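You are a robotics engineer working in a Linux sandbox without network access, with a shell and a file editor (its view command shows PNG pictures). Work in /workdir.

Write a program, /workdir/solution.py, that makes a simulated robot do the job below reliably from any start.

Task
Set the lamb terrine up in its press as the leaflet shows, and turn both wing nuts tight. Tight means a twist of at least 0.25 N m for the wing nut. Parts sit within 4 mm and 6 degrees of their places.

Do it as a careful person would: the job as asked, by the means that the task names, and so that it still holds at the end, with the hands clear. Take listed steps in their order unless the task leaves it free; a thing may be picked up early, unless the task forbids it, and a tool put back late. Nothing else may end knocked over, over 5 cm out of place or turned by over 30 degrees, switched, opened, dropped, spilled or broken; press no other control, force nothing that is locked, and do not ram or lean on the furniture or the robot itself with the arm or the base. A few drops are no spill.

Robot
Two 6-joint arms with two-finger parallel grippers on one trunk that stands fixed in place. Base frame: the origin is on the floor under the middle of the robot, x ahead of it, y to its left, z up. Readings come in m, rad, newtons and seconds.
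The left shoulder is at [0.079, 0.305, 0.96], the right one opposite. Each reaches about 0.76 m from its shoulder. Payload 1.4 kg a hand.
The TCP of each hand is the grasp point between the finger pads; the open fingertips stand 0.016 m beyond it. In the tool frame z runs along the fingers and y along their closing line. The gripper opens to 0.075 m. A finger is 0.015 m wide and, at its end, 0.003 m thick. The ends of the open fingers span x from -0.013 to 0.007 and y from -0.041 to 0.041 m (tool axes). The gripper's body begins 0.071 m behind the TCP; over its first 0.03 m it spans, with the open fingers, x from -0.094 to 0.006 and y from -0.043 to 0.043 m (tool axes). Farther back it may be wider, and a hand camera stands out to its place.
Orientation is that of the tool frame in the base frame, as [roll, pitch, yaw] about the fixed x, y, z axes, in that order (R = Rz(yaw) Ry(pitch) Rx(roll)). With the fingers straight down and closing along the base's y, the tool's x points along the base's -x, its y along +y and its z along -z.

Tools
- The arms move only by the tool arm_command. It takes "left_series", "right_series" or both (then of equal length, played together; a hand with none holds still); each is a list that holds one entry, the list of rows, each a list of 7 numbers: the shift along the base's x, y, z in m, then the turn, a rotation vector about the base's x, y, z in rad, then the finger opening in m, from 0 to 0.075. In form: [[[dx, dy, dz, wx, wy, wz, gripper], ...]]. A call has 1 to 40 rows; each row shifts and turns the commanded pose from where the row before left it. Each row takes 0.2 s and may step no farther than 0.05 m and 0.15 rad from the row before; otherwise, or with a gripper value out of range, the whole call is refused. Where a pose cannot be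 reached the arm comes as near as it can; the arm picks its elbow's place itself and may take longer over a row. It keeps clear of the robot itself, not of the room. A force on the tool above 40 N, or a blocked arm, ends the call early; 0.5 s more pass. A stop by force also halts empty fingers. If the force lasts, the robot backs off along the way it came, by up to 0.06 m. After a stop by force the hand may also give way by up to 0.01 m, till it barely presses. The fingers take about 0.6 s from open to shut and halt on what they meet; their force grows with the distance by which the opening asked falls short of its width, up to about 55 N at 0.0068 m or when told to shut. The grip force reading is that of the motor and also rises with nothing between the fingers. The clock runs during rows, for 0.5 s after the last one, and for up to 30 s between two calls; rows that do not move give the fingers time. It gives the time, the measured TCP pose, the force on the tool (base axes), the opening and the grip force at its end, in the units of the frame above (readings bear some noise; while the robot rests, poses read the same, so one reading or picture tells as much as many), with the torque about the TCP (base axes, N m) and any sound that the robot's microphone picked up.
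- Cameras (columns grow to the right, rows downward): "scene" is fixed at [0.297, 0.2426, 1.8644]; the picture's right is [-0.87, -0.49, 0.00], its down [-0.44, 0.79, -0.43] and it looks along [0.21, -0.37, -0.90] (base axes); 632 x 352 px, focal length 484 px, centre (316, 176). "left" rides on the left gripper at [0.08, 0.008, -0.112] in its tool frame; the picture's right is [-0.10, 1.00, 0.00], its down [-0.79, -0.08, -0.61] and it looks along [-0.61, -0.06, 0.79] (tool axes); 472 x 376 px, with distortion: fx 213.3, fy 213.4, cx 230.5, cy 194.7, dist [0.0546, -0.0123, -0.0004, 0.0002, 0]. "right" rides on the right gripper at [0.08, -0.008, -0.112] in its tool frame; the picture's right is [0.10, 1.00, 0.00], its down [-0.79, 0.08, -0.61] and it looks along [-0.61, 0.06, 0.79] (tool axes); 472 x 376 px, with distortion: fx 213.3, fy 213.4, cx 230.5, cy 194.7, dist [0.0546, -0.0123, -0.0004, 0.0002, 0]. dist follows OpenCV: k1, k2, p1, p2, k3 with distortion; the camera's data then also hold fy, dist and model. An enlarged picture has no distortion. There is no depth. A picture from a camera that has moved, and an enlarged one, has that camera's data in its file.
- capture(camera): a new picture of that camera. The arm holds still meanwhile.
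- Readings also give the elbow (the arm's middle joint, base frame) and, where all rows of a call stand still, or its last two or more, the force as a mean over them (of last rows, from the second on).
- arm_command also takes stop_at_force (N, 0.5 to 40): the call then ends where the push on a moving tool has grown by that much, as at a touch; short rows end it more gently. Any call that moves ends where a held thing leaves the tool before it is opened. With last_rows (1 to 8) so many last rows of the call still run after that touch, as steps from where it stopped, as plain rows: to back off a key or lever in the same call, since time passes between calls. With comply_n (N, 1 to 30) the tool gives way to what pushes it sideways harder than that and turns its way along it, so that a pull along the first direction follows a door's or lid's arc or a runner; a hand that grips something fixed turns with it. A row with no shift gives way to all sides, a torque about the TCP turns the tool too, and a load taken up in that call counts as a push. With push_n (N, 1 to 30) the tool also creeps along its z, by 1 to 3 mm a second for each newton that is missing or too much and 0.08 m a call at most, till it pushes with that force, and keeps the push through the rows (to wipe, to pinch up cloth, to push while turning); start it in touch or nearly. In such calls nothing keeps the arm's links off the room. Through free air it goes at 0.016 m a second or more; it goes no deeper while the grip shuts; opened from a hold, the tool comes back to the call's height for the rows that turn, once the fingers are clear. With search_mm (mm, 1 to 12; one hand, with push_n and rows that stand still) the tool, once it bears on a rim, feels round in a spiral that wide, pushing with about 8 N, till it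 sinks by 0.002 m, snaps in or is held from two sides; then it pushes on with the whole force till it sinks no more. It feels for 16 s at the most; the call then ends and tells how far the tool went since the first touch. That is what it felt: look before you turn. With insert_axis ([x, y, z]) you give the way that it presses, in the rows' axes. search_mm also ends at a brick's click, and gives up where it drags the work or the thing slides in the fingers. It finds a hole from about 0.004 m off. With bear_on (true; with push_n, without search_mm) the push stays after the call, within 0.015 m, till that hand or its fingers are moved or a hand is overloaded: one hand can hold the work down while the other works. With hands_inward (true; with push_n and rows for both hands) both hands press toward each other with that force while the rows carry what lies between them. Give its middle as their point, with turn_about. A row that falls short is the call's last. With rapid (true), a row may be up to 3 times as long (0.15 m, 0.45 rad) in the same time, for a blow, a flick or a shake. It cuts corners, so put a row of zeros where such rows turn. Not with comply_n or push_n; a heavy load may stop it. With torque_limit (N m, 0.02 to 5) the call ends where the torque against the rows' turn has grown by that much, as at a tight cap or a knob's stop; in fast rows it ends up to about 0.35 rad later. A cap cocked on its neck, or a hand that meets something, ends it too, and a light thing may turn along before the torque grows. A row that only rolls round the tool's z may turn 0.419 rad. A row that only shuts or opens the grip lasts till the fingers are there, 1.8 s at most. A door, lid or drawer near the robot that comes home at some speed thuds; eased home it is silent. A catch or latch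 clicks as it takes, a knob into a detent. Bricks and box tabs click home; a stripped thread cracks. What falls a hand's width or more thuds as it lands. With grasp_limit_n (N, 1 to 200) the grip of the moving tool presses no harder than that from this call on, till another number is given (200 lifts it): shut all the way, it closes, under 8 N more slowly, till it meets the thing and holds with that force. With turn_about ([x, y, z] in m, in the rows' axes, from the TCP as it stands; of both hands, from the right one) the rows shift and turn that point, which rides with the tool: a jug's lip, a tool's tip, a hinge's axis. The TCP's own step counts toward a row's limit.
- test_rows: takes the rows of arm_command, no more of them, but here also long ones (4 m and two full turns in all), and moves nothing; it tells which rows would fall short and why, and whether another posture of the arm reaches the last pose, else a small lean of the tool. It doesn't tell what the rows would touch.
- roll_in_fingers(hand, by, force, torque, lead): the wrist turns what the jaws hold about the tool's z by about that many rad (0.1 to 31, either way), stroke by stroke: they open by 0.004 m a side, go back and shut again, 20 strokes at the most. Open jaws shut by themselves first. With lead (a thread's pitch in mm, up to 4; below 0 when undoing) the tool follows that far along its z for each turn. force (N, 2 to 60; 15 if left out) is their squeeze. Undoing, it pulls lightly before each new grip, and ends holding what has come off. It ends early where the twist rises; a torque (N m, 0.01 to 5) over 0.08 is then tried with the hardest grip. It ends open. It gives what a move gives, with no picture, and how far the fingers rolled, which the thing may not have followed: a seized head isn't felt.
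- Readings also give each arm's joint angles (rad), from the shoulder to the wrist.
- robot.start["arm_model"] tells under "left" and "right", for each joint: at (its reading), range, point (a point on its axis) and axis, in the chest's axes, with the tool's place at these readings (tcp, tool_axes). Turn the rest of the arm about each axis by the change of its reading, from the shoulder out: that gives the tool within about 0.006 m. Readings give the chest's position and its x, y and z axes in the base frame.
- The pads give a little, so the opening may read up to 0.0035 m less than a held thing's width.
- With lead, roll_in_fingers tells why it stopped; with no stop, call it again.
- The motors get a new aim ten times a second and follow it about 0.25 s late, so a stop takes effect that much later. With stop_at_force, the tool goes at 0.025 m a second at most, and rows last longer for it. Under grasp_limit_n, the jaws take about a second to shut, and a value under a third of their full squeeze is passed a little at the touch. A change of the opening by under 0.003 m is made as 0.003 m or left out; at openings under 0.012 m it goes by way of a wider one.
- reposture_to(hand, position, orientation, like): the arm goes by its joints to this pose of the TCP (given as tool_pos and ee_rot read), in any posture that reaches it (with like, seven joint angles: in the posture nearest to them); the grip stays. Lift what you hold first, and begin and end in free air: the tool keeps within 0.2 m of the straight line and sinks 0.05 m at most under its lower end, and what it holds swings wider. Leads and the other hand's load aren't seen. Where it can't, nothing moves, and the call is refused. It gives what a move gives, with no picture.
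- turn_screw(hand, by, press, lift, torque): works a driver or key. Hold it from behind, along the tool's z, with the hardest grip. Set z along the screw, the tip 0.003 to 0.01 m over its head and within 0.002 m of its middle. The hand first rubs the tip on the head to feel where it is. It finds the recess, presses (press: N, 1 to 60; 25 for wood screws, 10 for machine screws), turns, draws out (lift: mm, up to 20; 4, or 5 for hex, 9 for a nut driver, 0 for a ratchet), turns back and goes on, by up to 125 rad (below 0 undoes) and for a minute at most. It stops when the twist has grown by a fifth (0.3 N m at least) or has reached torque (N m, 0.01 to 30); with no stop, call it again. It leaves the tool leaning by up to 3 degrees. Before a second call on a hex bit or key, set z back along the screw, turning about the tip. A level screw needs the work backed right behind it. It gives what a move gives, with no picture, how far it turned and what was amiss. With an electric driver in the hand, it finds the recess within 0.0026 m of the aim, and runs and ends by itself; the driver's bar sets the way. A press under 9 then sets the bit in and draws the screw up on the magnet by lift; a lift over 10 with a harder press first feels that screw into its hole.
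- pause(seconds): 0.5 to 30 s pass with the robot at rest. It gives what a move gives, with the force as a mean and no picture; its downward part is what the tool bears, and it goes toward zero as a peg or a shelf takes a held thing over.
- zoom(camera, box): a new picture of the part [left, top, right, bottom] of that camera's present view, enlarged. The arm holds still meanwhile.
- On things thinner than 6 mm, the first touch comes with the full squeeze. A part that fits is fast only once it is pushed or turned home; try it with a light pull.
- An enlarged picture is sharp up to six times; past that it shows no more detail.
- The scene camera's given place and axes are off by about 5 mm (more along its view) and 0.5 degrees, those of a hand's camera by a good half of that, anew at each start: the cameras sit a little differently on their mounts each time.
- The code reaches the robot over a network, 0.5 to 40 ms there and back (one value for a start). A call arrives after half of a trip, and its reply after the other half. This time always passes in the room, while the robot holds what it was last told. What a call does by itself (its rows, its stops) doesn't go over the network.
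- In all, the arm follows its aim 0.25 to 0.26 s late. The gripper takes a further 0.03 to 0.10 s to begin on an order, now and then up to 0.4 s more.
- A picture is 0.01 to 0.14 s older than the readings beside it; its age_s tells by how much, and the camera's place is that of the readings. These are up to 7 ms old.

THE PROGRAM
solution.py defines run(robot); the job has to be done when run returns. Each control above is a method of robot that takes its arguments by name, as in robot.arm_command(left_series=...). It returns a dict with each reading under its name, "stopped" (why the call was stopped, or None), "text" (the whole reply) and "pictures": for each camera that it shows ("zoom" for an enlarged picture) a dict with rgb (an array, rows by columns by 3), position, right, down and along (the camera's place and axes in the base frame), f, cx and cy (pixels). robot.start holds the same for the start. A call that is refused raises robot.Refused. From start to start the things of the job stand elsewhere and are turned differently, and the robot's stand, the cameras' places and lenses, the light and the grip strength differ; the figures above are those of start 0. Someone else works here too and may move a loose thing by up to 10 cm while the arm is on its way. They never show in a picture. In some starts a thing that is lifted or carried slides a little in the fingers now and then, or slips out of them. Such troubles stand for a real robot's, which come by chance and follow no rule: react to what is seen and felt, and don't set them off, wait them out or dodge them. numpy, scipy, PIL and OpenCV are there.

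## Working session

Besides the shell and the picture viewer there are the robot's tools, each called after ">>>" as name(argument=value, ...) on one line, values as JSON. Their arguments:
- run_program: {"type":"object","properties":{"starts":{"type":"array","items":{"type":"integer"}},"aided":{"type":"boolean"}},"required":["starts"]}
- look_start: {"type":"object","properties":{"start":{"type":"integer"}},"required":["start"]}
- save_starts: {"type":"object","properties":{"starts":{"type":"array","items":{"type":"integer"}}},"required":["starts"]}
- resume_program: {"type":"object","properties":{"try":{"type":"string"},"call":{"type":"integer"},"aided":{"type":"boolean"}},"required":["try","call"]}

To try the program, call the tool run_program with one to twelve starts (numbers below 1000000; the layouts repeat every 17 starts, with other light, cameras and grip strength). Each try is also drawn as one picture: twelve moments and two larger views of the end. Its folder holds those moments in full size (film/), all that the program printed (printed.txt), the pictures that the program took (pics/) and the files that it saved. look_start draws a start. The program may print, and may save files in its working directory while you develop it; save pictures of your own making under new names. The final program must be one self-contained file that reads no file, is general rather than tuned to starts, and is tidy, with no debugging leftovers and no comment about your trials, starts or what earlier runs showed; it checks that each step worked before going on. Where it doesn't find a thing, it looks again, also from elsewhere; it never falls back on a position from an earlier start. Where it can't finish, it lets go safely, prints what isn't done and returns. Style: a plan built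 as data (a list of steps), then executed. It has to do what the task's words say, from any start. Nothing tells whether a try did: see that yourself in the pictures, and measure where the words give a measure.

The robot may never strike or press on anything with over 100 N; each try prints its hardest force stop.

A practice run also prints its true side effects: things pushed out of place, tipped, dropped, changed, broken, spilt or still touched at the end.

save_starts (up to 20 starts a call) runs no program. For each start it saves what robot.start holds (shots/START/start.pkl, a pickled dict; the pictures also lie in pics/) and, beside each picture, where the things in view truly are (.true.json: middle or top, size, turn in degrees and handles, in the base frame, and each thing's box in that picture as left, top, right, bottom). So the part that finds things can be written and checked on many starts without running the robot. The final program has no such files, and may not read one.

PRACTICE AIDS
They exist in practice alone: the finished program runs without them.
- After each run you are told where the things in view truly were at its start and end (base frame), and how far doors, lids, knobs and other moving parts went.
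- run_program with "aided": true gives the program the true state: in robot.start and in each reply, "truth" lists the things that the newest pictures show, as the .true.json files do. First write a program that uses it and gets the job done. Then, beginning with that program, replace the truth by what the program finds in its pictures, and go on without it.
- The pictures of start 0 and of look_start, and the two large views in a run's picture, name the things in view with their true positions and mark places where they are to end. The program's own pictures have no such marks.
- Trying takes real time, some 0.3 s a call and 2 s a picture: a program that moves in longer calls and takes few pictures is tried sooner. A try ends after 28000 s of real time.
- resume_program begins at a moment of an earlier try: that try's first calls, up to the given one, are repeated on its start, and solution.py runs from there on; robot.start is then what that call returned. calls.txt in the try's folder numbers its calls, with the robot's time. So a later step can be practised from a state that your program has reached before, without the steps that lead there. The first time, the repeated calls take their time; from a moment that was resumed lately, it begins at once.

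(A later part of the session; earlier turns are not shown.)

```bash
cd /workdir/dev; cat kin.py x1.py a_geom.py b_shape.py d_view.py
```

```text
import numpy as np
from scipy.spatial.transform import Rotation as Rot
def rotv(v): return Rot.from_rotvec(v).as_matrix()
def logr(R): return Rot.from_matrix(R).as_rotvec()
class Kin:
    def __init__(s,m,chest):
        k=[0,1,3,4,5,6]
        s.q0=np.array(m['at'])[k]; s.lim=np.array(m['range'])[k]
        s.P=np.array(m['point'])[k]+chest; A=np.array(m['axis'])[k]; s.A=A/np.linalg.norm(A,axis=1)[:,None]
        s.p0=np.array(m['tcp'])+chest; s.R0=Rot.from_matrix(np.array(m['tool_axes']).T).as_matrix()
    def fk(s,q,full=False):
        R=np.eye(3);t=np.zeros(3);Ps=[];As=[]
        for i in range(6):
            Ps.append(R@s.P[i]+t);As.append(R@s.A[i])
            Ri=rotv(s.A[i]*(q[i]-s.q0[i])); t=t+R@(s.P[i]-Ri@s.P[i]); R=R@Ri
        p=R@s.p0+t;R=R@s.R0
        return (p,R,np.array(Ps),np.array(As)) if full else (p,R)
    def ik(s,p,R,q):
        q=np.array(q,float)
        for it in range(60):
            p1,R1,Ps,As=s.fk(q,True)
            e=np.r_[p-p1,0.2*logr(R@R1.T)]
            if np.linalg.norm(e)<1e-5:break
            J=np.vstack([np.cross(As,p1-Ps).T,0.2*As.T])
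            d=J.T@np.linalg.solve(J@J.T+1e-5*np.eye(6),e)
            d*=min(1,0.4/np.abs(d).max()); q=np.clip(q+d,s.lim[:,0],s.lim[:,1])
        return q,np.linalg.norm(e)
def tool(yaw,tilt,roll=0):
    D=np.diag([-1.,1,-1])
    return rotv([0,0,yaw])@rotv([0,-tilt,0])@D@rotv([0,0,roll])
import time,pickle
np.set_printoptions(precision=4,suppress=True,linewidth=170)
LOG=[]
class Arm:
    def __init__(s,robot,h):
        s.r=robot;s.h=h;s.K=Kin(robot.start['arm_model'][h],np.array([0,0,.96]));s.read(robot.start);s.qc=s.q.copy();s.g=0.075
    def read(s,d):
        s.d=d;h=s.h
        s.p=np.array(d[h+'_tool_pos']);s.R=Rot.from_euler('xyz',d[h+'_ee_rot']).as_matrix()
        s.f=np.array(d[h+'_wrist_force']);s.m=np.array(d[h+'_moment']);s.gap=d[h+'_finger_gap'];s.gf=d[h+'_grip_force']
        s.q=s.K.ik(s.p,s.R,np.array(d[h+'_joint angles'])[[0,1,3,4,5,6]])[0]
    def goq(s,q,g=None,v=0.04,w=0.13,hold=1,**kw):
        if g is not None:s.g=g
        n=1
        while 1:
            Q=[s.K.fk(s.qc+(q-s.qc)*k/n) for k in range(n+1)]
            rows=np.array([[*(b[0]-a[0]),*logr(b[1]@a[1].T),s.g] for a,b in zip(Q,Q[1:])])
            if np.linalg.norm(rows[:,:3],axis=1).max()<=v and np.linalg.norm(rows[:,3:6],axis=1).max()<=w:break
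            n+=1
        d=s.r.arm_command(**{s.h+'_series':[rows.tolist()+[[0,0,0,0,0,0,s.g]]*hold]},**kw);s.read(d)
        LOG.append(dict(k='move',h=s.h,q0=s.qc.copy(),qc=q.copy(),q=s.q.copy(),f=s.f,m=s.m));s.qc=q.copy()
        if d['stopped'] or np.abs(s.q-q).max()>0.04:
            print('SHORT',q,s.q,d['stopped'],[l for l in d['text'].split('\n') if not l.startswith(('left_','right_','chest'))]);s.qc=s.q.copy()
        return d
    def go(s,p,R,**kw):
        q,e=s.K.ik(np.array(p,float),R,s.qc)
        if e>1e-4:print('noik',p);return
        return s.goq(q,**kw)
    def pic(s,box=None,cam=None):
        d=s.r.zoom(camera=cam or s.h,box=box) if box else s.r.capture(camera=cam or s.h)
        p=list(d['pictures'].values())[0];LOG.append(dict(k='pic',h=cam or s.h,pic=p,q=s.q.copy(),p=s.p,R=s.R,gap=s.gap,truth=d.get('truth')));return p
"""Sets a terrine up in its press and tightens the two wing nuts."""
import numpy as np
import cv2
from scipy.spatial import ConvexHull
from scipy.spatial.transform import Rotation

# ---------------------------------------------------------------- poses

X_AXIS, Y_AXIS, UP = np.eye(3)
MM = 0.001
DEG = np.pi / 180


def unit(v):
    v = np.asarray(v, float)
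    return v / (np.linalg.norm(v, axis=-1, keepdims=True) + 1e-12)


def skew(v):
    return np.array([[0.0, -v[2], v[1]], [v[2], 0.0, -v[0]], [-v[1], v[0], 0.0]])


def turn(vector):
    """The rotation matrix of a rotation vector."""
    return cv2.Rodrigues(np.asarray(vector, float))[0]


def turn_vector(matrix):
    return Rotation.from_matrix(matrix).as_rotvec()


def pose(position=(0, 0, 0), rotation=None):
    out = np.eye(4)
    out[:3, 3] = position
    if rotation is not None:
        out[:3, :3] = rotation
    return out


def flat_pose(x, y, z, yaw):
    return pose((x, y, z), turn(UP * yaw))


def inverse(a):
    return pose(-a[:3, :3].T @ a[:3, 3], a[:3, :3].T)


def apply(a, points):
    return np.asarray(points) @ a[:3, :3].T + a[:3, 3]


def nudged(a, step):
    """Pose a, shifted by step[:3] and turned about its own origin by step[3:]."""
    return pose(a[:3, 3] + step[:3], turn(step[3:]) @ a[:3, :3])


def shifted(a, offset):
    return pose(a[:3, 3] + offset, a[:3, :3])


def difference(a, b):
    """The step that nudges pose b onto pose a."""
    return np.r_[a[:3, 3] - b[:3, 3], turn_vector(a[:3, :3] @ b[:3, :3].T)]


def yaw_of(a):
    return np.arctan2(a[1, 0], a[0, 0])


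def tilt_of(a):
    return np.arccos(np.clip(a[2, 2], -1, 1))


def wrap(angle, period=2 * np.pi):
    return (angle + period / 2) % period - period / 2


def twist_about(point, axes=np.eye(3)):
    """Maps a step (shift, turn about the point), given in these axes, to a twist about the origin."""
    out = np.zeros((6, 6))
    out[:3, :3] = out[3:, 3:] = axes
    out[:3, 3:] = skew(point) @ axes
    return out


def align(a, b):
    """The smallest rotation that takes direction a to direction b."""
    axis = np.cross(a, b)
    return turn(unit(axis) * np.arctan2(np.linalg.norm(axis), np.dot(a, b)))


# ---------------------------------------------------------------- shapes

CREASE, OUTLINE, INNER, LIMB = range(4)


class Shape:
    """A rigid thing in its own frame: sampled edges for the cameras, convex solids for cover and clearance."""

    def __init__(self, spacing):
        self.spacing = spacing
        self.rows, self.solids = [], []

    def sample(self, point, tangent, face_a, face_b, radius, kind, weight):
        self.rows.append(np.r_[point, unit(tangent), unit(face_a), unit(face_b), radius, kind, weight])

    def line(self, a, b, face_a, face_b, radius=0.0, kind=CREASE, weight=1.0, spacing=None):
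        """A straight edge between two faces; a and b lie on the axis of its rounding."""
        a, b = np.asarray(a, float), np.asarray(b, float)
        count = max(1, round(np.linalg.norm(b - a) / (spacing or self.spacing) + 0.013))
        for share in (np.arange(count) + 0.5) / count:
            self.sample(a + share * (b - a), b - a, face_a, face_b, radius, kind, weight)

    def ring(self, centre, radius, facing, side=1, fillet=0.0, kind=CREASE, weight=1.0, count=24):
        """A circular edge between a face that looks up or down and a wall that looks out or in."""
        for angle in np.arange(count) * 2 * np.pi / count:
            out = np.array([np.cos(angle), np.sin(angle), 0.0])
            point = centre + out * (radius - side * fillet) - UP * facing * fillet
            wall = out * side if side else UP * facing
            self.sample(point, np.cross(UP, out), UP * facing, wall, fillet, kind, weight)

    def frame(self, centre, length, width, corner, facing, side=1, fillet=0.0, kind=CREASE, weight=1.0):
        """The same for a rectangle with rounded corners."""
        half = np.array([length / 2, width / 2, 0.0])
        centre = np.asarray(centre, float) - UP * facing * fillet
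        for out in (X_AXIS, Y_AXIS, -X_AXIS, -Y_AXIS):
            along = np.cross(UP, out)
            middle = centre + out * (abs(out @ half) - side * fillet)
            reach = along * (abs(along @ half) - corner)
            wall = out * side if side else UP * facing
            self.line(middle - reach, middle + reach, UP * facing, wall, fillet, kind, weight)

    def rod(self, centre, radius, low, high, weight=1.0, spacing=None):
        """The two sides of an upright cylinder."""
        for sign in (1, -1):
            self.line(centre + UP * low, centre + UP * high, UP, UP, sign * radius, LIMB, weight, spacing)

    def box(self, centre, length, width, low, high, corner=0.0, fillet=0.0, foot=1.0, solid=True):
        centre = np.asarray(centre, float)
        self.frame(centre + UP * high, length, width, corner, 1, 1, fillet)
        if foot:
            self.frame(centre + UP * low, length, width, corner, -1, 1, fillet, weight=foot)
        for sx in (1, -1):
            for sy in (1, -1):
                axis = centre + [sx * (length / 2 - corner), sy * (width / 2 - corner), 0]
                self.line(axis + UP * (low + fillet), axis + UP * (high - fillet), X_AXIS * sx, Y_AXIS * sy,
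                          corner, OUTLINE)
        if solid:
            self.block(centre, length, width, low, high)

    def block(self, centre, length, width, low, high):
        self.solid([np.add(centre, [x * length / 2, y * width / 2, z])
                    for x in (1, -1) for y in (1, -1) for z in (low, high)])

    def drum(self, centre, radius, low, high):
        self.solid([np.add(centre, [radius * np.cos(a), radius * np.sin(a), z])
                    for a in np.arange(10) * np.pi / 5 for z in (low, high)])

    def walls(self, length, width, thickness, low, high):
        for sign in (1, -1):
            self.block([0, sign * (width - thickness) / 2, 0], length, thickness, low, high)
            self.block([sign * (length - thickness) / 2, 0, 0], thickness, width, low, high)

    def solid(self, corners):
        corners = np.array(corners, float)
        self.solids.append((corners, np.unique(ConvexHull(corners).equations.round(7), axis=0)))

    def finish(self):
        rows = np.array(self.rows).reshape(-1, 15)
        self.point, self.tangent, self.face_a, self.face_b = (rows[:, k:k + 3] for k in (0, 3, 6, 9))
        self.radius, self.kind, self.weight = rows[:, 12:].T
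        self.corners = np.vstack([corners for corners, _ in self.solids])
        self.low, self.high = self.corners.min(0), self.corners.max(0)
        self.middle = (self.low + self.high) / 2
        self.size = np.linalg.norm(self.high - self.low)
        return self

    def edges(self, eye):
        """Indices and places of the edge samples that face an eye, and which of them are outlines."""
        ray = eye - self.point
        across = unit(np.cross(self.tangent, ray))
        bisector = unit(self.face_a + self.face_b)
        outward = across * np.sign(np.sum(across * bisector, 1) + 1e-9)[:, None]
        a, b = (np.sum(face * ray, 1) > 0 for face in (self.face_a, self.face_b))
        outline = (a != b) | (self.kind == LIMB)
        offset = np.where((self.kind == LIMB)[:, None], across, np.where(outline[:, None], outward, bisector))
        shown = np.select([self.kind == CREASE, self.kind == OUTLINE, self.kind == INNER], [a | b, a != b, a & b], True)
        shown &= np.abs(np.sum(unit(ray) * self.tangent, 1)) < 0.97
        index = np.flatnonzero(shown)
        return index, (self.point + offset * self.radius[:, None])[index], outline[index]

    def covers(self, points, eye, grow):
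        """Which of the points this shape hides from the eye."""
        hidden = np.zeros(len(points), bool)
        ray = eye - points
        for _, planes in self.solids:
            start = points @ planes[:, :3].T + planes[:, 3] - np.reshape(grow, (-1, 1))
            slope = ray @ planes[:, :3].T
            crossing = -start / np.where(np.abs(slope) < 1e-12, 1e-12, slope)
            enter = np.where(slope < 0, crossing, 0).max(1)
            leave = np.where(slope >= 0, crossing, 1).min(1)
            hidden |= np.maximum(enter, 0) < np.minimum(leave, 1)
        return hidden

    def distance(self, points):
        """A lower bound of each point's distance from the shape; below zero inside it."""
        return np.min([(points @ planes[:, :3].T + planes[:, 3]).max(-1) for _, planes in self.solids], axis=0)


# ---------------------------------------------------------------- pictures

class View:
    """One picture as a pinhole image, with the camera pose that the robot reports for it."""
    DIRECTIONS = 8

    def __init__(self, picture):
        self.f, self.centre = picture["f"], np.array([picture["cx"], picture["cy"]])
        self.rgb = np.ascontiguousarray(picture["rgb"], np.uint8)
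        if picture.get("dist") is not None:
            lens = np.array([[self.f, 0, self.centre[0]], [0, picture.get("fy", self.f), self.centre[1]], [0, 0, 1]])
            self.f *= 1.07
            ideal = np.array([[self.f, 0, self.centre[0]], [0, self.f, self.centre[1]], [0, 0, 1]])
            self.rgb = cv2.undistort(self.rgb, lens, np.array(picture["dist"], float), None, ideal)
        self.centre = self.centre - 0.5
        axes = np.array([picture["right"], picture["down"], picture["along"]]).T
        self.reported = pose(picture["position"], Rotation.from_matrix(axes).as_matrix())
        self.height, self.width = self.rgb.shape[:2]
        log = np.log(cv2.GaussianBlur(self.rgb.astype(np.float32), (0, 0), 0.8) + 14)
        red, green, blue = cv2.split(log)
        self.tone = cv2.merge([log.mean(2), 2.4 * (red - green), 2.0 * (blue - green)])
        self.responses = {}

    def project(self, points):
        return points[..., :2] / np.maximum(points[..., 2:], 1e-3) * self.f + self.centre

    def rays(self, pixels):
        flat = (np.asarray(pixels, float) - self.centre) / self.f
        return np.concatenate([flat, np.ones_like(flat[..., :1])], -1)

    def inside(self, pixels, border=3):
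        return ((pixels >= border) & (pixels <= [self.width - 1 - border, self.height - 1 - border])).all(-1)

    def response(self, level):
        """For each direction, how much there is an edge across it within about 2**level pixels."""
        if level not in self.responses:
            smooth = cv2.GaussianBlur(self.tone, (0, 0), 0.8 + 0.25 * level)
            dx, dy = (cv2.Sobel(smooth, cv2.CV_32F, *order, scale=1 / 8) for order in ((1, 0), (0, 1)))
            xx, xy, yy = ((a * b).sum(2) for a, b in ((dx, dx), (dx, dy), (dy, dy)))
            total = xx + yy + 1e-9
            strength = total / (total + 0.02 ** 2) * (0.6 + 0.4 * total / (total + 0.08 ** 2))
            maps = []
            reach = 2 ** level
            disc = cv2.getStructuringElement(cv2.MORPH_RECT, (reach | 1, reach | 1))
            for angle in np.arange(self.DIRECTIONS) * np.pi / self.DIRECTIONS:
                c, s = np.float32(np.cos(angle)), np.float32(np.sin(angle))
                share = (c * c * xx + 2 * c * s * xy + s * s * yy) / total
                maps.append(cv2.GaussianBlur(cv2.dilate(strength * share ** 4, disc), (0, 0), 0.5 * reach))
            self.responses[level] = np.array(maps)
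        return self.responses[level]

    def edge_support(self, pixels, normals, level):
        direction = np.round(np.arctan2(normals[..., 1], normals[..., 0]) / np.pi * self.DIRECTIONS).astype(int)
        column = np.clip(pixels[..., 0] + 0.5, 0, self.width - 1).astype(int)
        row = np.clip(pixels[..., 1] + 0.5, 0, self.height - 1).astype(int)
        return self.response(level)[direction % self.DIRECTIONS, row, column]

    def nearest_edges(self, pixels, normals, spread):
        """The offset along each normal to the likeliest edge, and how clear that edge is (0 to 1)."""
        reach = int(2.5 * spread + 3)
        steps = np.arange(-reach, reach + 1)
        along = normals[:, ::-1] * [1, -1]
        profile = 0
        for side in (-1.5, 0, 1.5):
            at = ((pixels + side * along)[:, None] + normals[:, None] * steps[:, None]).astype(np.float32)
            profile = profile + cv2.remap(self.tone, at, None, cv2.INTER_LINEAR, borderMode=cv2.BORDER_REPLICATE) / 3
        # The slope is taken on linear brightness so that blur does not draw an edge toward its dark side.
        light = np.exp(profile[..., :1])
        slope = np.linalg.norm((profile[:, 2:] - profile[:, :-2]) * (light / light.mean(1, keepdims=True))[:, 1:-1], axis=2) / 2
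        before, middle, after = slope[:, :-2], slope[:, 1:-1], slope[:, 2:]
        offset = steps[2:-2] + np.clip(0.5 * (before - after) / np.minimum(before - 2 * middle + after, -1e-9), -0.5, 0.5)
        merit = np.where((middle >= before) & (middle > after), middle, 0) * np.exp(-0.5 * (offset / spread) ** 2)
        best = np.arange(len(pixels)), merit.argmax(1)
        peak = np.where(merit[best] > 0, middle[best], 0)
        return offset[best], peak ** 2 / (peak ** 2 + 0.018 ** 2)


class Contour:
    """The visible edge samples of one shape in one view."""

    def __init__(self, view, shape, place, covers, most=350):
        eye = inverse(place)[:3, 3]
        index, local, outline = shape.edges(eye)
        points = apply(place, local)
        keep = np.flatnonzero(view.inside(view.project(points)) & (points[:, 2] > 0.02))
        sunk = 0.4 * MM + 0.4 * shape.radius[index] * (shape.kind[index] != LIMB)
        keep = keep[~shape.covers(local[keep], eye, -sunk[keep])]
        for other, other_place, grow in covers:
            if len(keep):
                back = inverse(other_place)
                keep = keep[~other.covers(apply(back, points[keep]), back[:3, 3], grow)]
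        if len(keep) > most:
            keep = keep[np.linspace(0, len(keep) - 1, most).astype(int)]
        self.view, self.index, self.local = view, index[keep], local[keep]
        self.tangent = shape.tangent[self.index]
        self.weight = shape.weight[self.index] * np.where(outline[keep], 1.0, 0.6)
        self.move(place)

    def move(self, place):
        self.points = apply(place, self.local)
        self.pixels = self.view.project(self.points)
        heading = self.view.project(self.points + self.tangent @ place[:3, :3].T * 1e-4) - self.pixels
        self.normals = unit(heading[:, ::-1] * [1, -1])
        self.scale = self.view.f / np.maximum(self.points[:, 2], 0.02)

    def gradient(self, direction):
        """How each pixel moves along the given image direction for a twist about the camera."""
        direction = np.broadcast_to(direction, self.pixels.shape)
        flat = self.points[:, :2] / self.points[:, 2:]
        pull = np.c_[direction, -np.sum(direction * flat, 1)] * self.scale[:, None]
        return np.c_[pull, np.cross(self.points, pull)]

    def support(self):
        """The share of the samples that lie on an edge of the picture."""
        if len(self.index) < 6:
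            return 0.0
        tolerance = 0.8 + 0.4 * MM * np.median(self.scale)
        offset, clear = self.view.nearest_edges(self.pixels, self.normals, tolerance)
        return np.average(clear * np.exp(-0.5 * (offset / tolerance) ** 2), weights=self.weight)


def coarse_fit(view, contours, twists, random):
    """Searches the whole prior, in whitened coordinates, for the step that lays the contours on edges."""
    motion = np.concatenate([np.stack([c.gradient(d) @ t for d in np.eye(2)], 1) for c, t in zip(contours, twists)])
    pixels, normals = (np.concatenate([getattr(c, key) for c in contours]) for key in ("pixels", "normals"))
    weight = np.concatenate([c.weight * np.sqrt(60 / max(len(c.weight), 15)) for c in contours])
    keep = random.permutation(len(pixels))[:260]
    motion, pixels, normals, weight = motion[keep], pixels[keep], normals[keep], weight[keep]
    _, gains, modes = np.linalg.svd(motion.reshape(-1, motion.shape[2]) / np.sqrt(len(keep)), full_matrices=False)
    modes = modes[:12][gains[:12] > 0.7]
    if not len(modes):
        return np.zeros(motion.shape[2])
    gains, motion = gains[:len(modes)], (motion @ modes.T).astype(np.float32)

    def merit(steps, level):
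        moved = pixels + np.moveaxis(motion @ steps.T.astype(np.float32), 2, 0)
        return 70 * view.edge_support(moved, normals, level) @ weight / weight.sum() - 0.5 * np.sum(steps ** 2, 1)

    top = int(np.clip(np.log2(gains[0] / 1.5), 0, 4))
    steps = random.normal(0, 1.15, (2500, len(modes)))
    steps[0] = 0
    steps = steps[np.argsort(-merit(steps, top))[:60]]
    for level in np.repeat(np.arange(top, -1, -1), 2):
        spread = np.minimum(0.7, 0.55 * 2 ** level / gains)
        trials = steps[:, None] + random.normal(0, 1, (len(steps), 900 // len(steps), len(modes))) * spread
        trials[:, 0] = steps
        merits = merit(trials.reshape(-1, len(modes)), level).reshape(len(steps), -1)
        steps = trials[np.arange(len(steps)), merits.argmax(1)][np.argsort(-merits.max(1))[:max(6, len(steps) * 3 // 5)]]
    return steps[0] @ modes


def edge_equations(contour, twist, spread):
    """The weighted normal equations that draw a contour onto its nearest edges."""
    noise = np.hypot(0.5, 0.25 * MM * contour.scale)
    width = max(spread, 1.2 * np.median(noise))
    offset, clear = contour.view.nearest_edges(contour.pixels, contour.normals, width)
    weight = contour.weight * clear / (1 + (offset / (0.7 * width)) ** 2) ** 2 / noise ** 2
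    weight /= max(1.0, len(offset) / 40)
    rows = contour.gradient(contour.normals) @ twist
    return rows.T * weight @ rows, rows.T @ (weight * offset)
```

```bash
cd /workdir/dev; cat dims.py cal1.py cal3.py e4.py; cat /tmp/a.py
```

```text
from types import SimpleNamespace as NS
ORIGIN=np.zeros(3)
DIM=dict(
 mould_board=dict(L=.27,W=.22,H=.01,f=.001),
 parts_board=dict(L=.27,W=.2,H=.01,f=.001),
 base=dict(L=.26,W=.125,H=.022,f=.002,c=.004,post=.11,pr=.004,top=.172,sx1=.05,sy1=.0495,sx2=.0925,sy2=.024,sr=.0035,sh=.005),
 pan=dict(L=.175,W=.089,H=.016,c=.008,t=.002,f=.0005,bl=.175,bw=.089,rx=.079,ry=.032,rl=.035,rs=.02,rz=.005,rw=.003),
 mould=dict(L=.15,W=.058,H=.06,c=.005,t=.003,f=.001,fill=.05),
 plate=dict(L=.142,W=.05,T=.008,bl=.1,bw=.022,H=.036,f=.001),
 beam=dict(L=.25,W=.03,H=.016,hole=.11,hr=.0047),
)
def build(name,d):
    d=NS(**d)
    if name.endswith('board'):
        s=Shape(.006);s.box(ORIGIN,d.L,d.W,0,d.H,.002,d.f,foot=.5)
    if name=='base':
        s=Shape(.005);s.box(ORIGIN,d.L,d.W,0,d.H,d.c,d.f,foot=.5)
        for a in(1,-1):
            c=X_AXIS*a*d.post
            s.rod(c,d.pr,d.H+.008,d.top-.002);s.drum(c,d.pr,d.H,d.top);s.ring(c+UP*d.top,d.pr,1,fillet=.001,kind=OUTLINE,count=12)
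            for b in(1,-1):
                for x,y in((d.sx1,d.sy1),(d.sx2,d.sy2)):
                    c=np.array([a*x,b*y,0]);s.ring(c+UP*(d.H+d.sh),d.sr,1,fillet=.001,kind=OUTLINE,count=8);s.rod(c,d.sr,d.H,d.H+d.sh-.001)
    if name=='pan':
        s=Shape(.004);s.frame(UP*d.H,d.L,d.W,d.c,1,1,d.f);s.frame(UP*d.H,d.L-2*d.t,d.W-2*d.t,d.c,1,-1,d.f)
        s.frame(ORIGIN,d.bl,d.bw,d.c,-1,1,.002,weight=.5);s.walls(d.L,d.W,d.t,0,d.H);s.block(ORIGIN,d.L,d.W,0,.002)
        for a in(1,-1):
            s.box([0,a*d.ry,0],2*d.rl,d.rw,.002,d.rz,0,.0005,foot=0);s.box([a*d.rx,0,0],d.rw,2*d.rs,.002,d.rz,0,.0005,foot=0)
    if name=='mould':
        s=Shape(.004);s.box(ORIGIN,d.L,d.W,0,d.H,d.c,d.f,foot=.5,solid=False);s.frame(UP*d.H,d.L-2*d.t,d.W-2*d.t,d.c,1,-1,d.f*.5)
        s.frame(UP*d.fill,d.L-2*d.t,d.W-2*d.t,d.c,1,-1,0,INNER);s.walls(d.L,d.W,d.t,0,d.H);s.block(ORIGIN,d.L,d.W,0,d.fill)
    if name=='plate':
        s=Shape(.004);s.box(ORIGIN,d.L,d.W,0,d.T,.002,d.f,foot=.7);s.box(ORIGIN,d.bl,d.bw,d.T,d.H,.002,d.f,foot=0)
        s.frame(UP*d.T,d.bl,d.bw,.002,1,1,0,INNER,.7)
    if name=='beam':
        s=Shape(.004);s.box(ORIGIN,d.L,d.W,0,d.H,foot=.7)
        for a in(1,-1): s.ring(np.array([a*d.hole,0,d.H]),d.hr,1,0,count=16)
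    return s.finish()
for f in('a_geom','b_shape','dims','d_view'):exec(open(f'/workdir/dev/{f}.py').read())
import pickle,sys,time
np.set_printoptions(precision=4,suppress=True,linewidth=170)
names={'press base':'base','drip pan':'pan','terrine mould':'mould','pressing plate':'plate','press beam':'beam','mould board':'mould_board','press parts board':'parts_board'}
def gripper(gap):
    s=Shape(.003)
    for a in(1,-1):
        sec=[(0.016,-0.008,0.003),(-0.008,-0.03,0.007),(-0.04,-0.065,0.016),(-0.058,-0.095,0.023),(-0.072,-0.095,0.023)]
        for p,q in zip(sec,sec[1:]):
            s.solid([[x,a*(gap/2+y),z] for z,xb,t in(p,q) for x in(xb,0.006) for y in(0,t)])
    s.block([-0.044,0,0],.1,.09,-.1,-.068);s.drum([-0.044,0,0],.032,-.2,-.1)
    return s.finish()
def fit1(v,C,T,S,cov,covers,rng):
    Lc=np.linalg.cholesky(cov);z=np.zeros(6)
    def cons(C):
        iC=inverse(C);pl={n:iC@T[n] for n in T}
        out={n:Contour(v,S[n],pl[n],covers+[(S[m],pl[m],0.0 if 'board' not in m else -.0004) for m in T if m!=n]) for n in T}
        return {n:c for n,c in out.items() if len(c.index)>10}
    tw=-twist_about(np.zeros(3),C[:3,:3].T)@Lc
    cs=cons(C);z=coarse_fit(v,list(cs.values()),[tw]*len(cs),rng)
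    for k,sp in enumerate((4,3,2,2,1.5,1,1,1)):
        C1=nudged(C,Lc@z)
        if k in(0,3):cs=cons(C1)
        H=np.eye(6);g=-z
        for n,c in cs.items():
            c.move(inverse(C1)@T[n]);h,b=edge_equations(c,tw,sp);H=H+h;g=g+b
        z=z+np.linalg.solve(H,g)
    return nudged(C,Lc@z),cs
def draw(v,cs,k=1):
    im=cv2.resize(v.rgb[...,::-1],None,fx=k,fy=k,interpolation=cv2.INTER_CUBIC)
    for c in cs:
        for u in (c.pixels+.5)*k-.5:cv2.circle(im,(int(u[0]*16),int(u[1]*16)),10,(0,0,255),-1,cv2.LINE_AA,4)
    return im
if __name__=='__main__':
  for st in(10,7):
    D=pickle.load(open(f'/workdir/runs/006_start{st}/log.pkl','rb'));P=[l for l in D['log'] if l['k']=='pic'][:-12]
    T={}
    for l in P:
        for t in l['truth'] or []:
            if t['name'] in names:T[names[t['name']]]=flat_pose(*t['centre'][:2],t['foot_top_z'][0],t['yaw']*DEG)
    S={n:build(n,DIM[n]) for n in T};rng=np.random.default_rng(0);ims=[];res=[];t0=time.time();prev={}
    for l in P[1:]:
        v=View(l['pic']);covers=[]
        if l['h']!='scene':covers=[(gripper(l['gap']),inverse(v.reported)@pose(l['p'],l['R']),0.004)]
        sg=np.r_[[.006]*3,[.6*DEG if l['h']=='scene' else 2.5*DEG]*3]
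        C,cs=fit1(v,v.reported,T,S,np.diag(sg**2),covers,rng)
        sup=np.average([c.support() for c in cs.values()],weights=[len(c.index) for c in cs.values()]);res.append((l,C,sup))
        if len(ims)<16:ims.append(draw(v,cs.values())[:376,:472]) if l['h']!='scene' else 0
    print(time.time()-t0,np.array([r[2] for r in res]).round(2))
    pickle.dump((res,T,D['start']['arm_model']),open(f'/tmp/cal{st}.pkl','wb'))
  cv2.imwrite('/tmp/v.png',np.vstack([np.hstack(ims[i:i+4]) for i in(0,4,8)]))
exec(open('/workdir/dev/a_geom.py').read());from kin import Kin
import pickle
np.set_printoptions(precision=2,suppress=True,linewidth=190)
V=pickle.load(open('/tmp/cal_out.pkl','rb'))
for si,st in enumerate((10,7)):
    am=pickle.load(open(f'/tmp/cal{st}.pkl','rb'))[2]
    for s,l,rep,C,iv in V:
        if s==si and l['h']=='scene':print('scene',difference(C,rep)*np.r_[[1000]*3,[1/DEG]*3])
    for h in('right','left'):
        K=Kin(am[h],np.array([0,0,.96]));W=[v for v in V if v[0]==si and v[1]['h']==h];print('=====',st,h)
        for k,(s,l,rep,C,iv) in enumerate(W):
            tool=pose(l['p'],l['R']);true=C@inverse(rep)@tool;e=difference(true,tool)
            p,R,Ps,As=K.fk(l['q'],True);J=np.vstack([np.cross(As,p-Ps).T,As.T])
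            if k<13 and si==0:print(l['q'],'err',e*np.r_[[1000]*3,[1/DEG]*3],'dq',np.linalg.solve(J,e)/DEG,'sd',np.sqrt(np.diag(iv))[[2,3]]*[1000,57])
def run(robot):
    R=Arm(robot,'right');L=Arm(robot,'left');S=robot.start
    home={'left':([0.15,0.55,1.0],tool(0.9,0)),'right':([0.15,-0.55,1.0],tool(-0.9,0))}
    for A in(R,L):A.go(*home[A.h])
    p=R.pic(cam='scene');c=np.array(p['position']);C=np.array([p['right'],p['down'],p['along']]).T
    T={t['name']:t for t in S['truth']};b=np.array(T['press beam']['centre'])
    for X in(T['press base']['centre'],b+[-0.06,0,0],b+[-0.06,0.3,0],b+[-0.06,0.15,0]):
        x=C.T@(np.array(X)-c);uv=x[:2]/x[2]*p['f']+[p['cx'],p['cy']];h=0.17/x[2]*p['f']
        R.pic([int(uv[0]-h),int(uv[1]-h),int(uv[0]+h),int(uv[1]+h)],'scene')
    rng=np.random.default_rng(1)
    for A,sg in((R,-1),(L,1)):
        n=0
        while n<36:
            p=np.array([rng.uniform(b[0]-0.15,b[0]+0.05),rng.uniform(-0.25,0.05) if sg<0 else rng.uniform(-0.03,0.27),rng.uniform(0.86,0.97)])
            if p[0]>b[0]-0.02:p[2]=max(p[2],0.93)
            Rr=rotv(np.r_[rng.uniform(-0.35,0.35),rng.uniform(-0.45,0.1),0])@tool(rng.uniform(-1.8,1.8),0)
            q,e=A.K.ik(p,Rr,A.qc)
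            if e>1e-4 or (q<A.K.lim[:,0]+0.15).any() or (q>A.K.lim[:,1]-0.15).any() or q[2]<0.5:continue
            if min(A.K.fk(A.qc+(q-A.qc)*t)[0][2] for t in np.linspace(0,1,9))<0.855:continue
            A.goq(q);A.pic();n+=1
            if n%6==0:
                for k in range(3):
                    A.goq(q+rng.normal(0,0.02,6));A.pic()
        A.go([0.3,sg*0.3,1.0],tool(0,0));A.go(*home[A.h])
    R.go([0.36,-0.12,0.98],tool(0,0));L.go([0.36,0.06,1.02],tool(-1.57,0.95))
    for g,roll in((0.075,0),(0.0,0),(0.0,1.57),(0.075,1.57),(0.04,1.57),(0.075,-1.57)):
        R.go([0.36,-0.12,0.98],tool(0,0,roll),g=g,hold=3);L.pic();LOG[-1]['other']=(R.p,R.R,R.gap);R.pic(cam='scene')
    pickle.dump(dict(log=LOG,start={k:v for k,v in S.items()}),open('log.pkl','wb'))
import json,pickle,numpy as np,cv2
N=['press base','drip pan','terrine mould','pressing plate','press beam','press spring','thick washer','wing nut']
ims=[]
for s in range(17):
    d=pickle.load(open(f'shots/{s}/start.pkl','rb'))
    T=json.load(open(f'shots/{s}/pics/000_scene.true.json'))['things']
    p=d['pictures']['scene']
    print('==',s,'cam',p['position'],p['along'],p['f'],p['rgb'].shape,'L',d['left_tool_pos'],'R',d['right_tool_pos'],d['chest position'])
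    for n in N:
        for t in T:
            if t['name']==n: print('  ',n,t['centre'],t['size'],t['yaw'],t['tilt'],t['foot_top_z'], '' if 'box' in t else 'NOBOX')
    print('   others',[t['name'] for t in T if t['name'] not in N])
    im=p['rgb'][...,::-1].copy();cv2.putText(im,str(s),(5,25),0,1,(0,255,255),2);ims.append(im)
ims.append(ims[0]*0)
for k in range(3):
    cv2.imwrite(f'/tmp/m{k}.png',np.vstack([np.hstack(ims[k*6+2*i:k*6+2*i+2]) for i in range(3)]))
```

```bash
cd /workdir; ls runs/005_start5/pics | head -60; python /tmp/a.py | cut -c1-170 | head -80
```

```text
000_left.json
000_left.png
000_right.json
000_right.png
000_scene.json
000_scene.png
006_right.json
006_right.png
007_zoom.json
007_zoom.png
012_right.json
012_right.png
013_zoom.json
013_zoom.png
018_right.json
018_right.png
019_zoom.json
019_zoom.png
023_right.json
023_right.png
024_zoom.json
024_zoom.png
029_right.json
029_right.png
030_zoom.json
030_zoom.png
035_right.json
035_right.png
036_zoom.json
036_zoom.png
041_right.json
041_right.png
042_zoom.json
042_zoom.png
046_right.json
046_right.png
047_zoom.json
047_zoom.png
052_right.json
052_right.png
053_zoom.json
053_zoom.png
058_right.json
058_right.png
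059_zoom.json
059_zoom.png
063_right.json
063_right.png
064_zoom.json
064_zoom.png
069_right.json
069_right.png
070_zoom.json
070_zoom.png
075_right.json
075_right.png
076_zoom.json
076_zoom.png
080_right.json
080_right.png
== 0 cam [0.297  0.2426 1.8644] [ 0.2101 -0.373  -0.9037] 483.6 (352, 632, 3) L [0.3066, 0.383, 0.9776] R [0.1925, -0.523, 0.9815] [-0.0001, -0.0, 0.9601]
   press base [0.739, -0.085, 0.816] [0.26, 0.125, 0.172] -97.0 0 [0.73, 0.902] 
   drip pan [0.57, 0.065, 0.748] [0.175, 0.089, 0.016] -90.0 0 [0.74, 0.756] 
   terrine mould [0.474, 0.037, 0.77] [0.15, 0.058, 0.06] 93.0 0 [0.74, 0.8] 
   pressing plate [0.515, -0.077, 0.758] [0.142, 0.05, 0.036] 0.0 0 [0.74, 0.776] 
   press beam [0.583, -0.275, 0.748] [0.25, 0.03, 0.016] -90.0 0 [0.74, 0.756] 
   press spring [0.625, -0.139, 0.745] [0.019, 0.018, 0.03] -56.0 0 [0.73, 0.76] 
   press spring [0.5, -0.214, 0.755] [0.019, 0.018, 0.03] -15.0 0 [0.74, 0.77] 
   thick washer [0.515, -0.31, 0.749] [0.025, 0.024, 0.003] 90.0 0 [0.748, 0.751] 
   thick washer [0.515, -0.37, 0.749] [0.025, 0.024, 0.003] 90.0 0 [0.748, 0.751] 
   wing nut [0.413, -0.129, 0.742] [0.043, 0.016, 0.02] -114.0 90 [0.734, 0.75] 
   wing nut [0.442, -0.398, 0.748] [0.043, 0.016, 0.02] 125.0 90 [0.74, 0.756] 
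   others ['spout cap', 'goat cheese round', 'mixing wheel', 'shaker lid', 'drying board']
== 1 cam [0.283  0.025  1.8657] [ 0.1158 -0.1222 -0.9857] 326.0 (352, 632, 3) L [0.3038, 0.3929, 0.9541] R [0.3643, -0.2961, 0.9563] [0.0001, -0.0001, 0.9601]
   press base [0.621, -0.027, 0.816] [0.26, 0.125, 0.172] -89.0 0 [0.73, 0.902] 
   drip pan [0.464, 0.121, 0.748] [0.175, 0.089, 0.016] -89.0 0 [0.74, 0.756] 
   terrine mould [0.349, 0.123, 0.77] [0.15, 0.058, 0.06] -89.0 0 [0.74, 0.8] 
   pressing plate [0.412, -0.022, 0.758] [0.142, 0.05, 0.036] 1.0 0 [0.74, 0.776] 
   press beam [0.48, -0.223, 0.748] [0.25, 0.03, 0.016] -91.0 0 [0.74, 0.756] 
   press spring [0.423, -0.171, 0.755] [0.019, 0.018, 0.03] -92.0 0 [0.74, 0.77] NOBOX
   press spring [0.505, -0.002, 0.755] [0.019, 0.018, 0.03] 96.0 0 [0.74, 0.77] NOBOX
   thick washer [0.411, -0.256, 0.749] [0.025, 0.024, 0.003] 89.0 0 [0.748, 0.751] 
   thick washer [0.41, -0.316, 0.749] [0.025, 0.024, 0.003] 89.0 0 [0.748, 0.751] NOBOX
   wing nut [0.359, -0.216, 0.748] [0.043, 0.016, 0.02] -142.0 90 [0.74, 0.756] 
   wing nut [0.399, -0.354, 0.748] [0.043, 0.016, 0.02] 10.0 90 [0.74, 0.756] 
   others ['spout cap', 'shaker lid', 'press parts board', 'mixing wheel', 'drying board']
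== 2 cam [ 0.2533 -0.1583  1.8314] [ 0.1426  0.0675 -0.9875] 408.2 (352, 632, 3) L [0.2991, 0.3977, 0.9546] R [0.3458, -0.3284, 0.9577] [-0.0, -0.0, 0.9598]
   press base [0.625, -0.158, 0.816] [0.26, 0.125, 0.172] -93.0 0 [0.73, 0.902] 
   drip pan [0.47, 0.165, 0.748] [0.175, 0.089, 0.016] -90.0 0 [0.74, 0.756] 
   terrine mould [0.355, 0.17, 0.77] [0.15, 0.058, 0.06] -90.0 0 [0.74, 0.8] 
   pressing plate [0.415, 0.024, 0.758] [0.142, 0.05, 0.036] 0.0 0 [0.74, 0.776] 
   press beam [0.483, -0.175, 0.748] [0.25, 0.03, 0.016] -90.0 0 [0.74, 0.756] 
   press spring [0.401, -0.02, 0.745] [0.019, 0.018, 0.03] -56.0 62 [0.728, 0.762] 
   press spring [0.415, -0.145, 0.755] [0.019, 0.018, 0.03] 90.0 0 [0.74, 0.77] 
   thick washer [0.415, -0.21, 0.749] [0.025, 0.024, 0.003] 90.0 0 [0.748, 0.751] 
   thick washer [0.415, -0.27, 0.749] [0.025, 0.024, 0.003] 90.0 0 [0.748, 0.751] 
   wing nut [0.307, -0.17, 0.739] [0.043, 0.016, 0.02] 10.0 87 [0.724, 0.755] 
   wing nut [0.372, -0.185, 0.748] [0.043, 0.016, 0.02] -55.0 90 [0.74, 0.756] 
   others ['spout cap', 'mixing wheel', 'shaker lid', 'drying board', 'sealing ring']
== 3 cam [ 0.2692 -0.0338  1.8103] [ 0.1642  0.0179 -0.9863] 362.8 (352, 632, 3) L [0.2657, 0.0611, 0.982] R [0.3562, -0.1719, 0.9562] [0.0001, 0.0, 0.96]
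   press base [0.571, -0.006, 0.816] [0.26, 0.125, 0.172] -86.0 0 [0.73, 0.902] 
   drip pan [0.414, 0.216, 0.748] [0.175, 0.089, 0.016] -91.0 0 [0.74, 0.756] 
   terrine mould [0.299, 0.223, 0.77] [0.15, 0.058, 0.06] -91.0 0 [0.74, 0.8] 
   pressing plate [0.356, 0.075, 0.758] [0.142, 0.05, 0.036] -1.0 0 [0.74, 0.776] 
   press beam [0.433, -0.125, 0.748] [0.25, 0.03, 0.016] -90.0 0 [0.74, 0.756] 
   press spring [0.46, 0.086, 0.755] [0.019, 0.018, 0.03] -121.0 0 [0.74, 0.77] 
   press spring [0.349, -0.064, 0.755] [0.019, 0.018, 0.03] 33.0 0 [0.74, 0.77] NOBOX
   thick washer [0.365, -0.16, 0.749] [0.025, 0.024, 0.003] 90.0 0 [0.748, 0.751] 
   thick washer [0.365, -0.22, 0.749] [0.025, 0.024, 0.003] 90.0 0 [0.748, 0.751] 
   wing nut [0.244, 0.002, 0.74] [0.043, 0.016, 0.02] 90.0 0 [0.73, 0.75] NOBOX
   wing nut [0.315, -0.008, 0.748] [0.043, 0.016, 0.02] -50.0 90 [0.74, 0.756] 
   others ['press parts board', 'mould board', 'wooden tray', 'tea towel', 'mixing wheel']
== 4 cam [-0.0241 -1.176   1.5252] [ 0.4441  0.728  -0.5223] 483.6 (352, 632, 3) L [0.2719, -0.0173, 0.9583] R [0.2911, -0.3203, 1.0309] [-0.0, 0.0001, 0.9601]
   press base [0.639, -0.208, 0.816] [0.26, 0.125, 0.172] 90.0 0 [0.73, 0.902] 
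   drip pan [0.469, 0.065, 0.748] [0.175, 0.089, 0.016] -91.0 0 [0.74, 0.756] 
   terrine mould [0.355, 0.072, 0.77] [0.15, 0.058, 0.06] -91.0 0 [0.74, 0.8] 
   pressing plate [0.412, -0.076, 0.758] [0.142, 0.05, 0.036] -1.0 0 [0.74, 0.776] 
   press beam [0.483, -0.275, 0.748] [0.25, 0.03, 0.016] -90.0 0 [0.74, 0.756] 
   press spring [0.399, -0.142, 0.755] [0.019, 0.018, 0.03] 119.0 0 [0.74, 0.77] 
   press spring [0.443, -0.215, 0.755] [0.019, 0.018, 0.03] -40.0 0 [0.74, 0.77] 
   thick washer [0.415, -0.31, 0.749] [0.025, 0.024, 0.003] 90.0 0 [0.748, 0.751] 
   thick washer [0.415, -0.37, 0.749] [0.025, 0.024, 0.003] 90.0 0 [0.748, 0.751] 
   wing nut [0.309, -0.278, 0.739] [0.043, 0.016, 0.02] 76.0 87 [0.724, 0.754] 
   wing nut [0.354, -0.404, 0.748] [0.043, 0.016, 0.02] 137.0 90 [0.74, 0.756] 
   others ['mould board', 'mixing wheel', 'press parts board', 'sealing ring', 'drying board']
== 5 cam [ 0.0785 -0.1838  1.7816] [ 0.2908  0.1287 -0.9481] 483.6 (352, 632, 3) L [0.2715, -0.0129, 0.959] R [0.271, -0.2862, 0.9574] [-0.0, 0.0001, 0.9599]
   press base [0.568, -0.168, 0.816] [0.26, 0.125, 0.172] -90.0 0 [0.73, 0.902] 
   drip pan [0.416, 0.165, 0.748] [0.175, 0.089, 0.016] -89.0 0 [0.74, 0.756] 
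   terrine mould [0.278, 0.162, 0.77] [0.15, 0.058, 0.06] 88.0 0 [0.74, 0.8] 
   pressing plate [0.362, 0.022, 0.758] [0.142, 0.05, 0.036] 1.0 0 [0.74, 0.776] 
   press beam [0.448, -0.177, 0.748] [0.25, 0.03, 0.016] -90.0 0 [0.74, 0.756] 
   press spring [0.39, -0.058, 0.755] [0.019, 0.018, 0.03] 63.0 0 [0.74, 0.77] 
   press spring [0.504, -0.009, 0.745] [0.019, 0.018, 0.03] -79.0 0 [0.73, 0.76] NOBOX
   thick washer [0.38, -0.212, 0.749] [0.025, 0.024, 0.003] 90.0 0 [0.748, 0.751] 
   thick washer [0.38, -0.272, 0.749] [0.025, 0.024, 0.003] 90.0 0 [0.748, 0.751] 
   wing nut [0.277, -0.027, 0.74] [0.043, 0.016, 0.02] 21.0 0 [0.73, 0.75] 
   wing nut [0.267, -0.287, 0.739] [0.043, 0.016, 0.02] -18.0 91 [0.724, 0.753] 
   others ['mould board', 'press parts board', 'tea towel', 'wooden tray', 'mixing wheel']
== 6 cam [0.2392 0.1363 1.8088] [ 0.2482 -0.2201 -0.9434] 356.7 (352, 632, 3) L [0.2882, 0.423, 0.9991] R [0.3308, -0.2144, 0.9562] [-0.0001, -0.0, 0.96]
   press base [0.742, -0.032, 0.816] [0.26, 0.125, 0.172] -93.0 0 [0.73, 0.902] Exception ignored on flushing sys.stdout:
BrokenPipeError: [Errno 32] Broken pipe
```

View /workdir/start0/pics/000_scene.png

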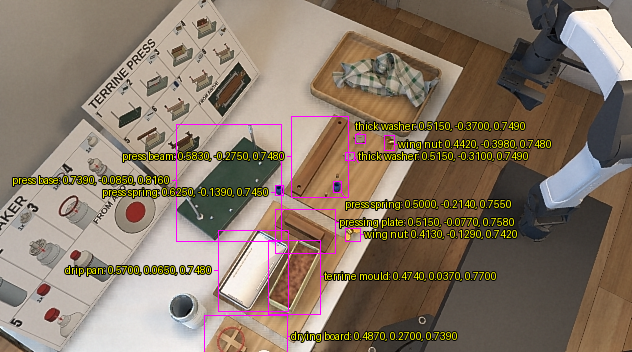

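```bash
cd /workdir; cat dev/mont.py; python dev/mont.py 4 1880 $(ls runs/005_start5/pics/*_zoom.png | head -16); cat dev/e3.py
```

```text
import sys,cv2,glob,numpy as np,os
def mont(files,out,cols=3,w=None):
    I=[]
    for f in files:
        im=cv2.imread(f)
        if w: im=cv2.resize(im,(w,int(im.shape[0]*w/im.shape[1])),interpolation=cv2.INTER_AREA)
        cv2.putText(im,os.path.basename(f)[:-4],(3,14),0,0.5,(0,255,255),1);I.append(im)
    H=max(i.shape[0] for i in I);W=max(i.shape[1] for i in I);r=-(-len(I)//cols)
    M=np.zeros((r*H,cols*W,3),np.uint8)
    for k,i in enumerate(I):M[k//cols*H:k//cols*H+i.shape[0],k%cols*W:k%cols*W+i.shape[1]]=i
    cv2.imwrite(out,M)
if __name__=='__main__':
    mont(sys.argv[3:],'/tmp/v.png',int(sys.argv[1]),int(sys.argv[2]) or None)
def truth(d,name):
    return [t for t in d['truth'] if t['name']==name]
def cam(p): return np.array(p['position']),np.array([p['right'],p['down'],p['along']]).T
def run(robot):
    R=Arm(robot,'right');L=Arm(robot,'left')
    L.go([0.2,0.45,1.0],tool(0.3,0))
    c,C=cam(robot.start['pictures']['right']);ce=R.R.T@(c-R.p);Ce=R.R.T@C
    S=robot.start
    def shot(X,T,dist,size,v=-0.25,u=0):
        ray=T@Ce@np.array([u,v,1]);ray/=np.linalg.norm(ray)
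        p=np.array(X)-dist*ray-T@ce
        q,e=R.K.ik(p,T,R.q)
        if e>1e-3 or p[2]<0.80: print('skip',X,p,e);return
        R.go([*R.cp[:2],max(R.cp[2],p[2],0.95 if X[0]>0.5 else 0.86)]);R.go([*p[:2],R.cp[2]],T);R.go(p)
        c,C=cam(robot.capture(camera='right')['pictures']['right']);x=C.T@(X-c);uv=x[:2]/x[2]*213.3+[230.5,194.7];h=max(40,size/dist*213.3/2+12)
        robot.zoom(camera='right',box=[int(uv[0]-h),int(uv[1]-h*.8),int(uv[0]+h),int(uv[1]+h*.8)])
    for t in truth(S,'wing nut'):
        for T in(tool(0,-0.25),tool(0.9,0.2),tool(-0.7,0.45)):shot(t['centre'],T,0.2,0.05)
    for n in('press spring','thick washer'):
        for T in(tool(0,0),tool(0.9,0.4)):shot(truth(S,n)[0]['centre'],T,0.19,0.04)
    for n,d in(('pressing plate',0.25),('terrine mould',0.27),('drip pan',0.3)):
        for T in(tool(0.5,0.3),tool(1.2,0.6)):shot(truth(S,n)[0]['centre'],T,d,0.19)
    shot([0.568,-0.278,0.89],tool(0,0.9),0.2,0.05)
    shot([0.568,-0.278,0.755],tool(0,0.6),0.33,0.08)
    shot([0.448,-0.28,0.755],tool(0,0.0),0.2,0.08)
    R.go([*R.cp[:2],1.0]);R.go([0.33,-0.1,0.95],tool(0,0,1.57));
    L.go([0.3,0.2,0.95],tool(-1.3,0.9));robot.capture(camera='left')
    R.go(None,tool(0,0,0));robot.capture(camera='left');robot.zoom(camera='left',box=[130,60,330,220])
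    R.go(g=0.0,hold=3);robot.capture(camera='left');robot.zoom(camera='right',box=[180,130,280,210])
```

View /tmp/v.png

```text
read_image /tmp/v.png failed: ret.returncode=1, ret.stderr=b'convert: the picture is 7520x5988 pixels; each side may be at most 4096\n'
```

```bash
cd /workdir; python dev/mont.py 4 440 $(ls runs/005_start5/pics/*_zoom.png | head -16)
```

```text
(no output)
```

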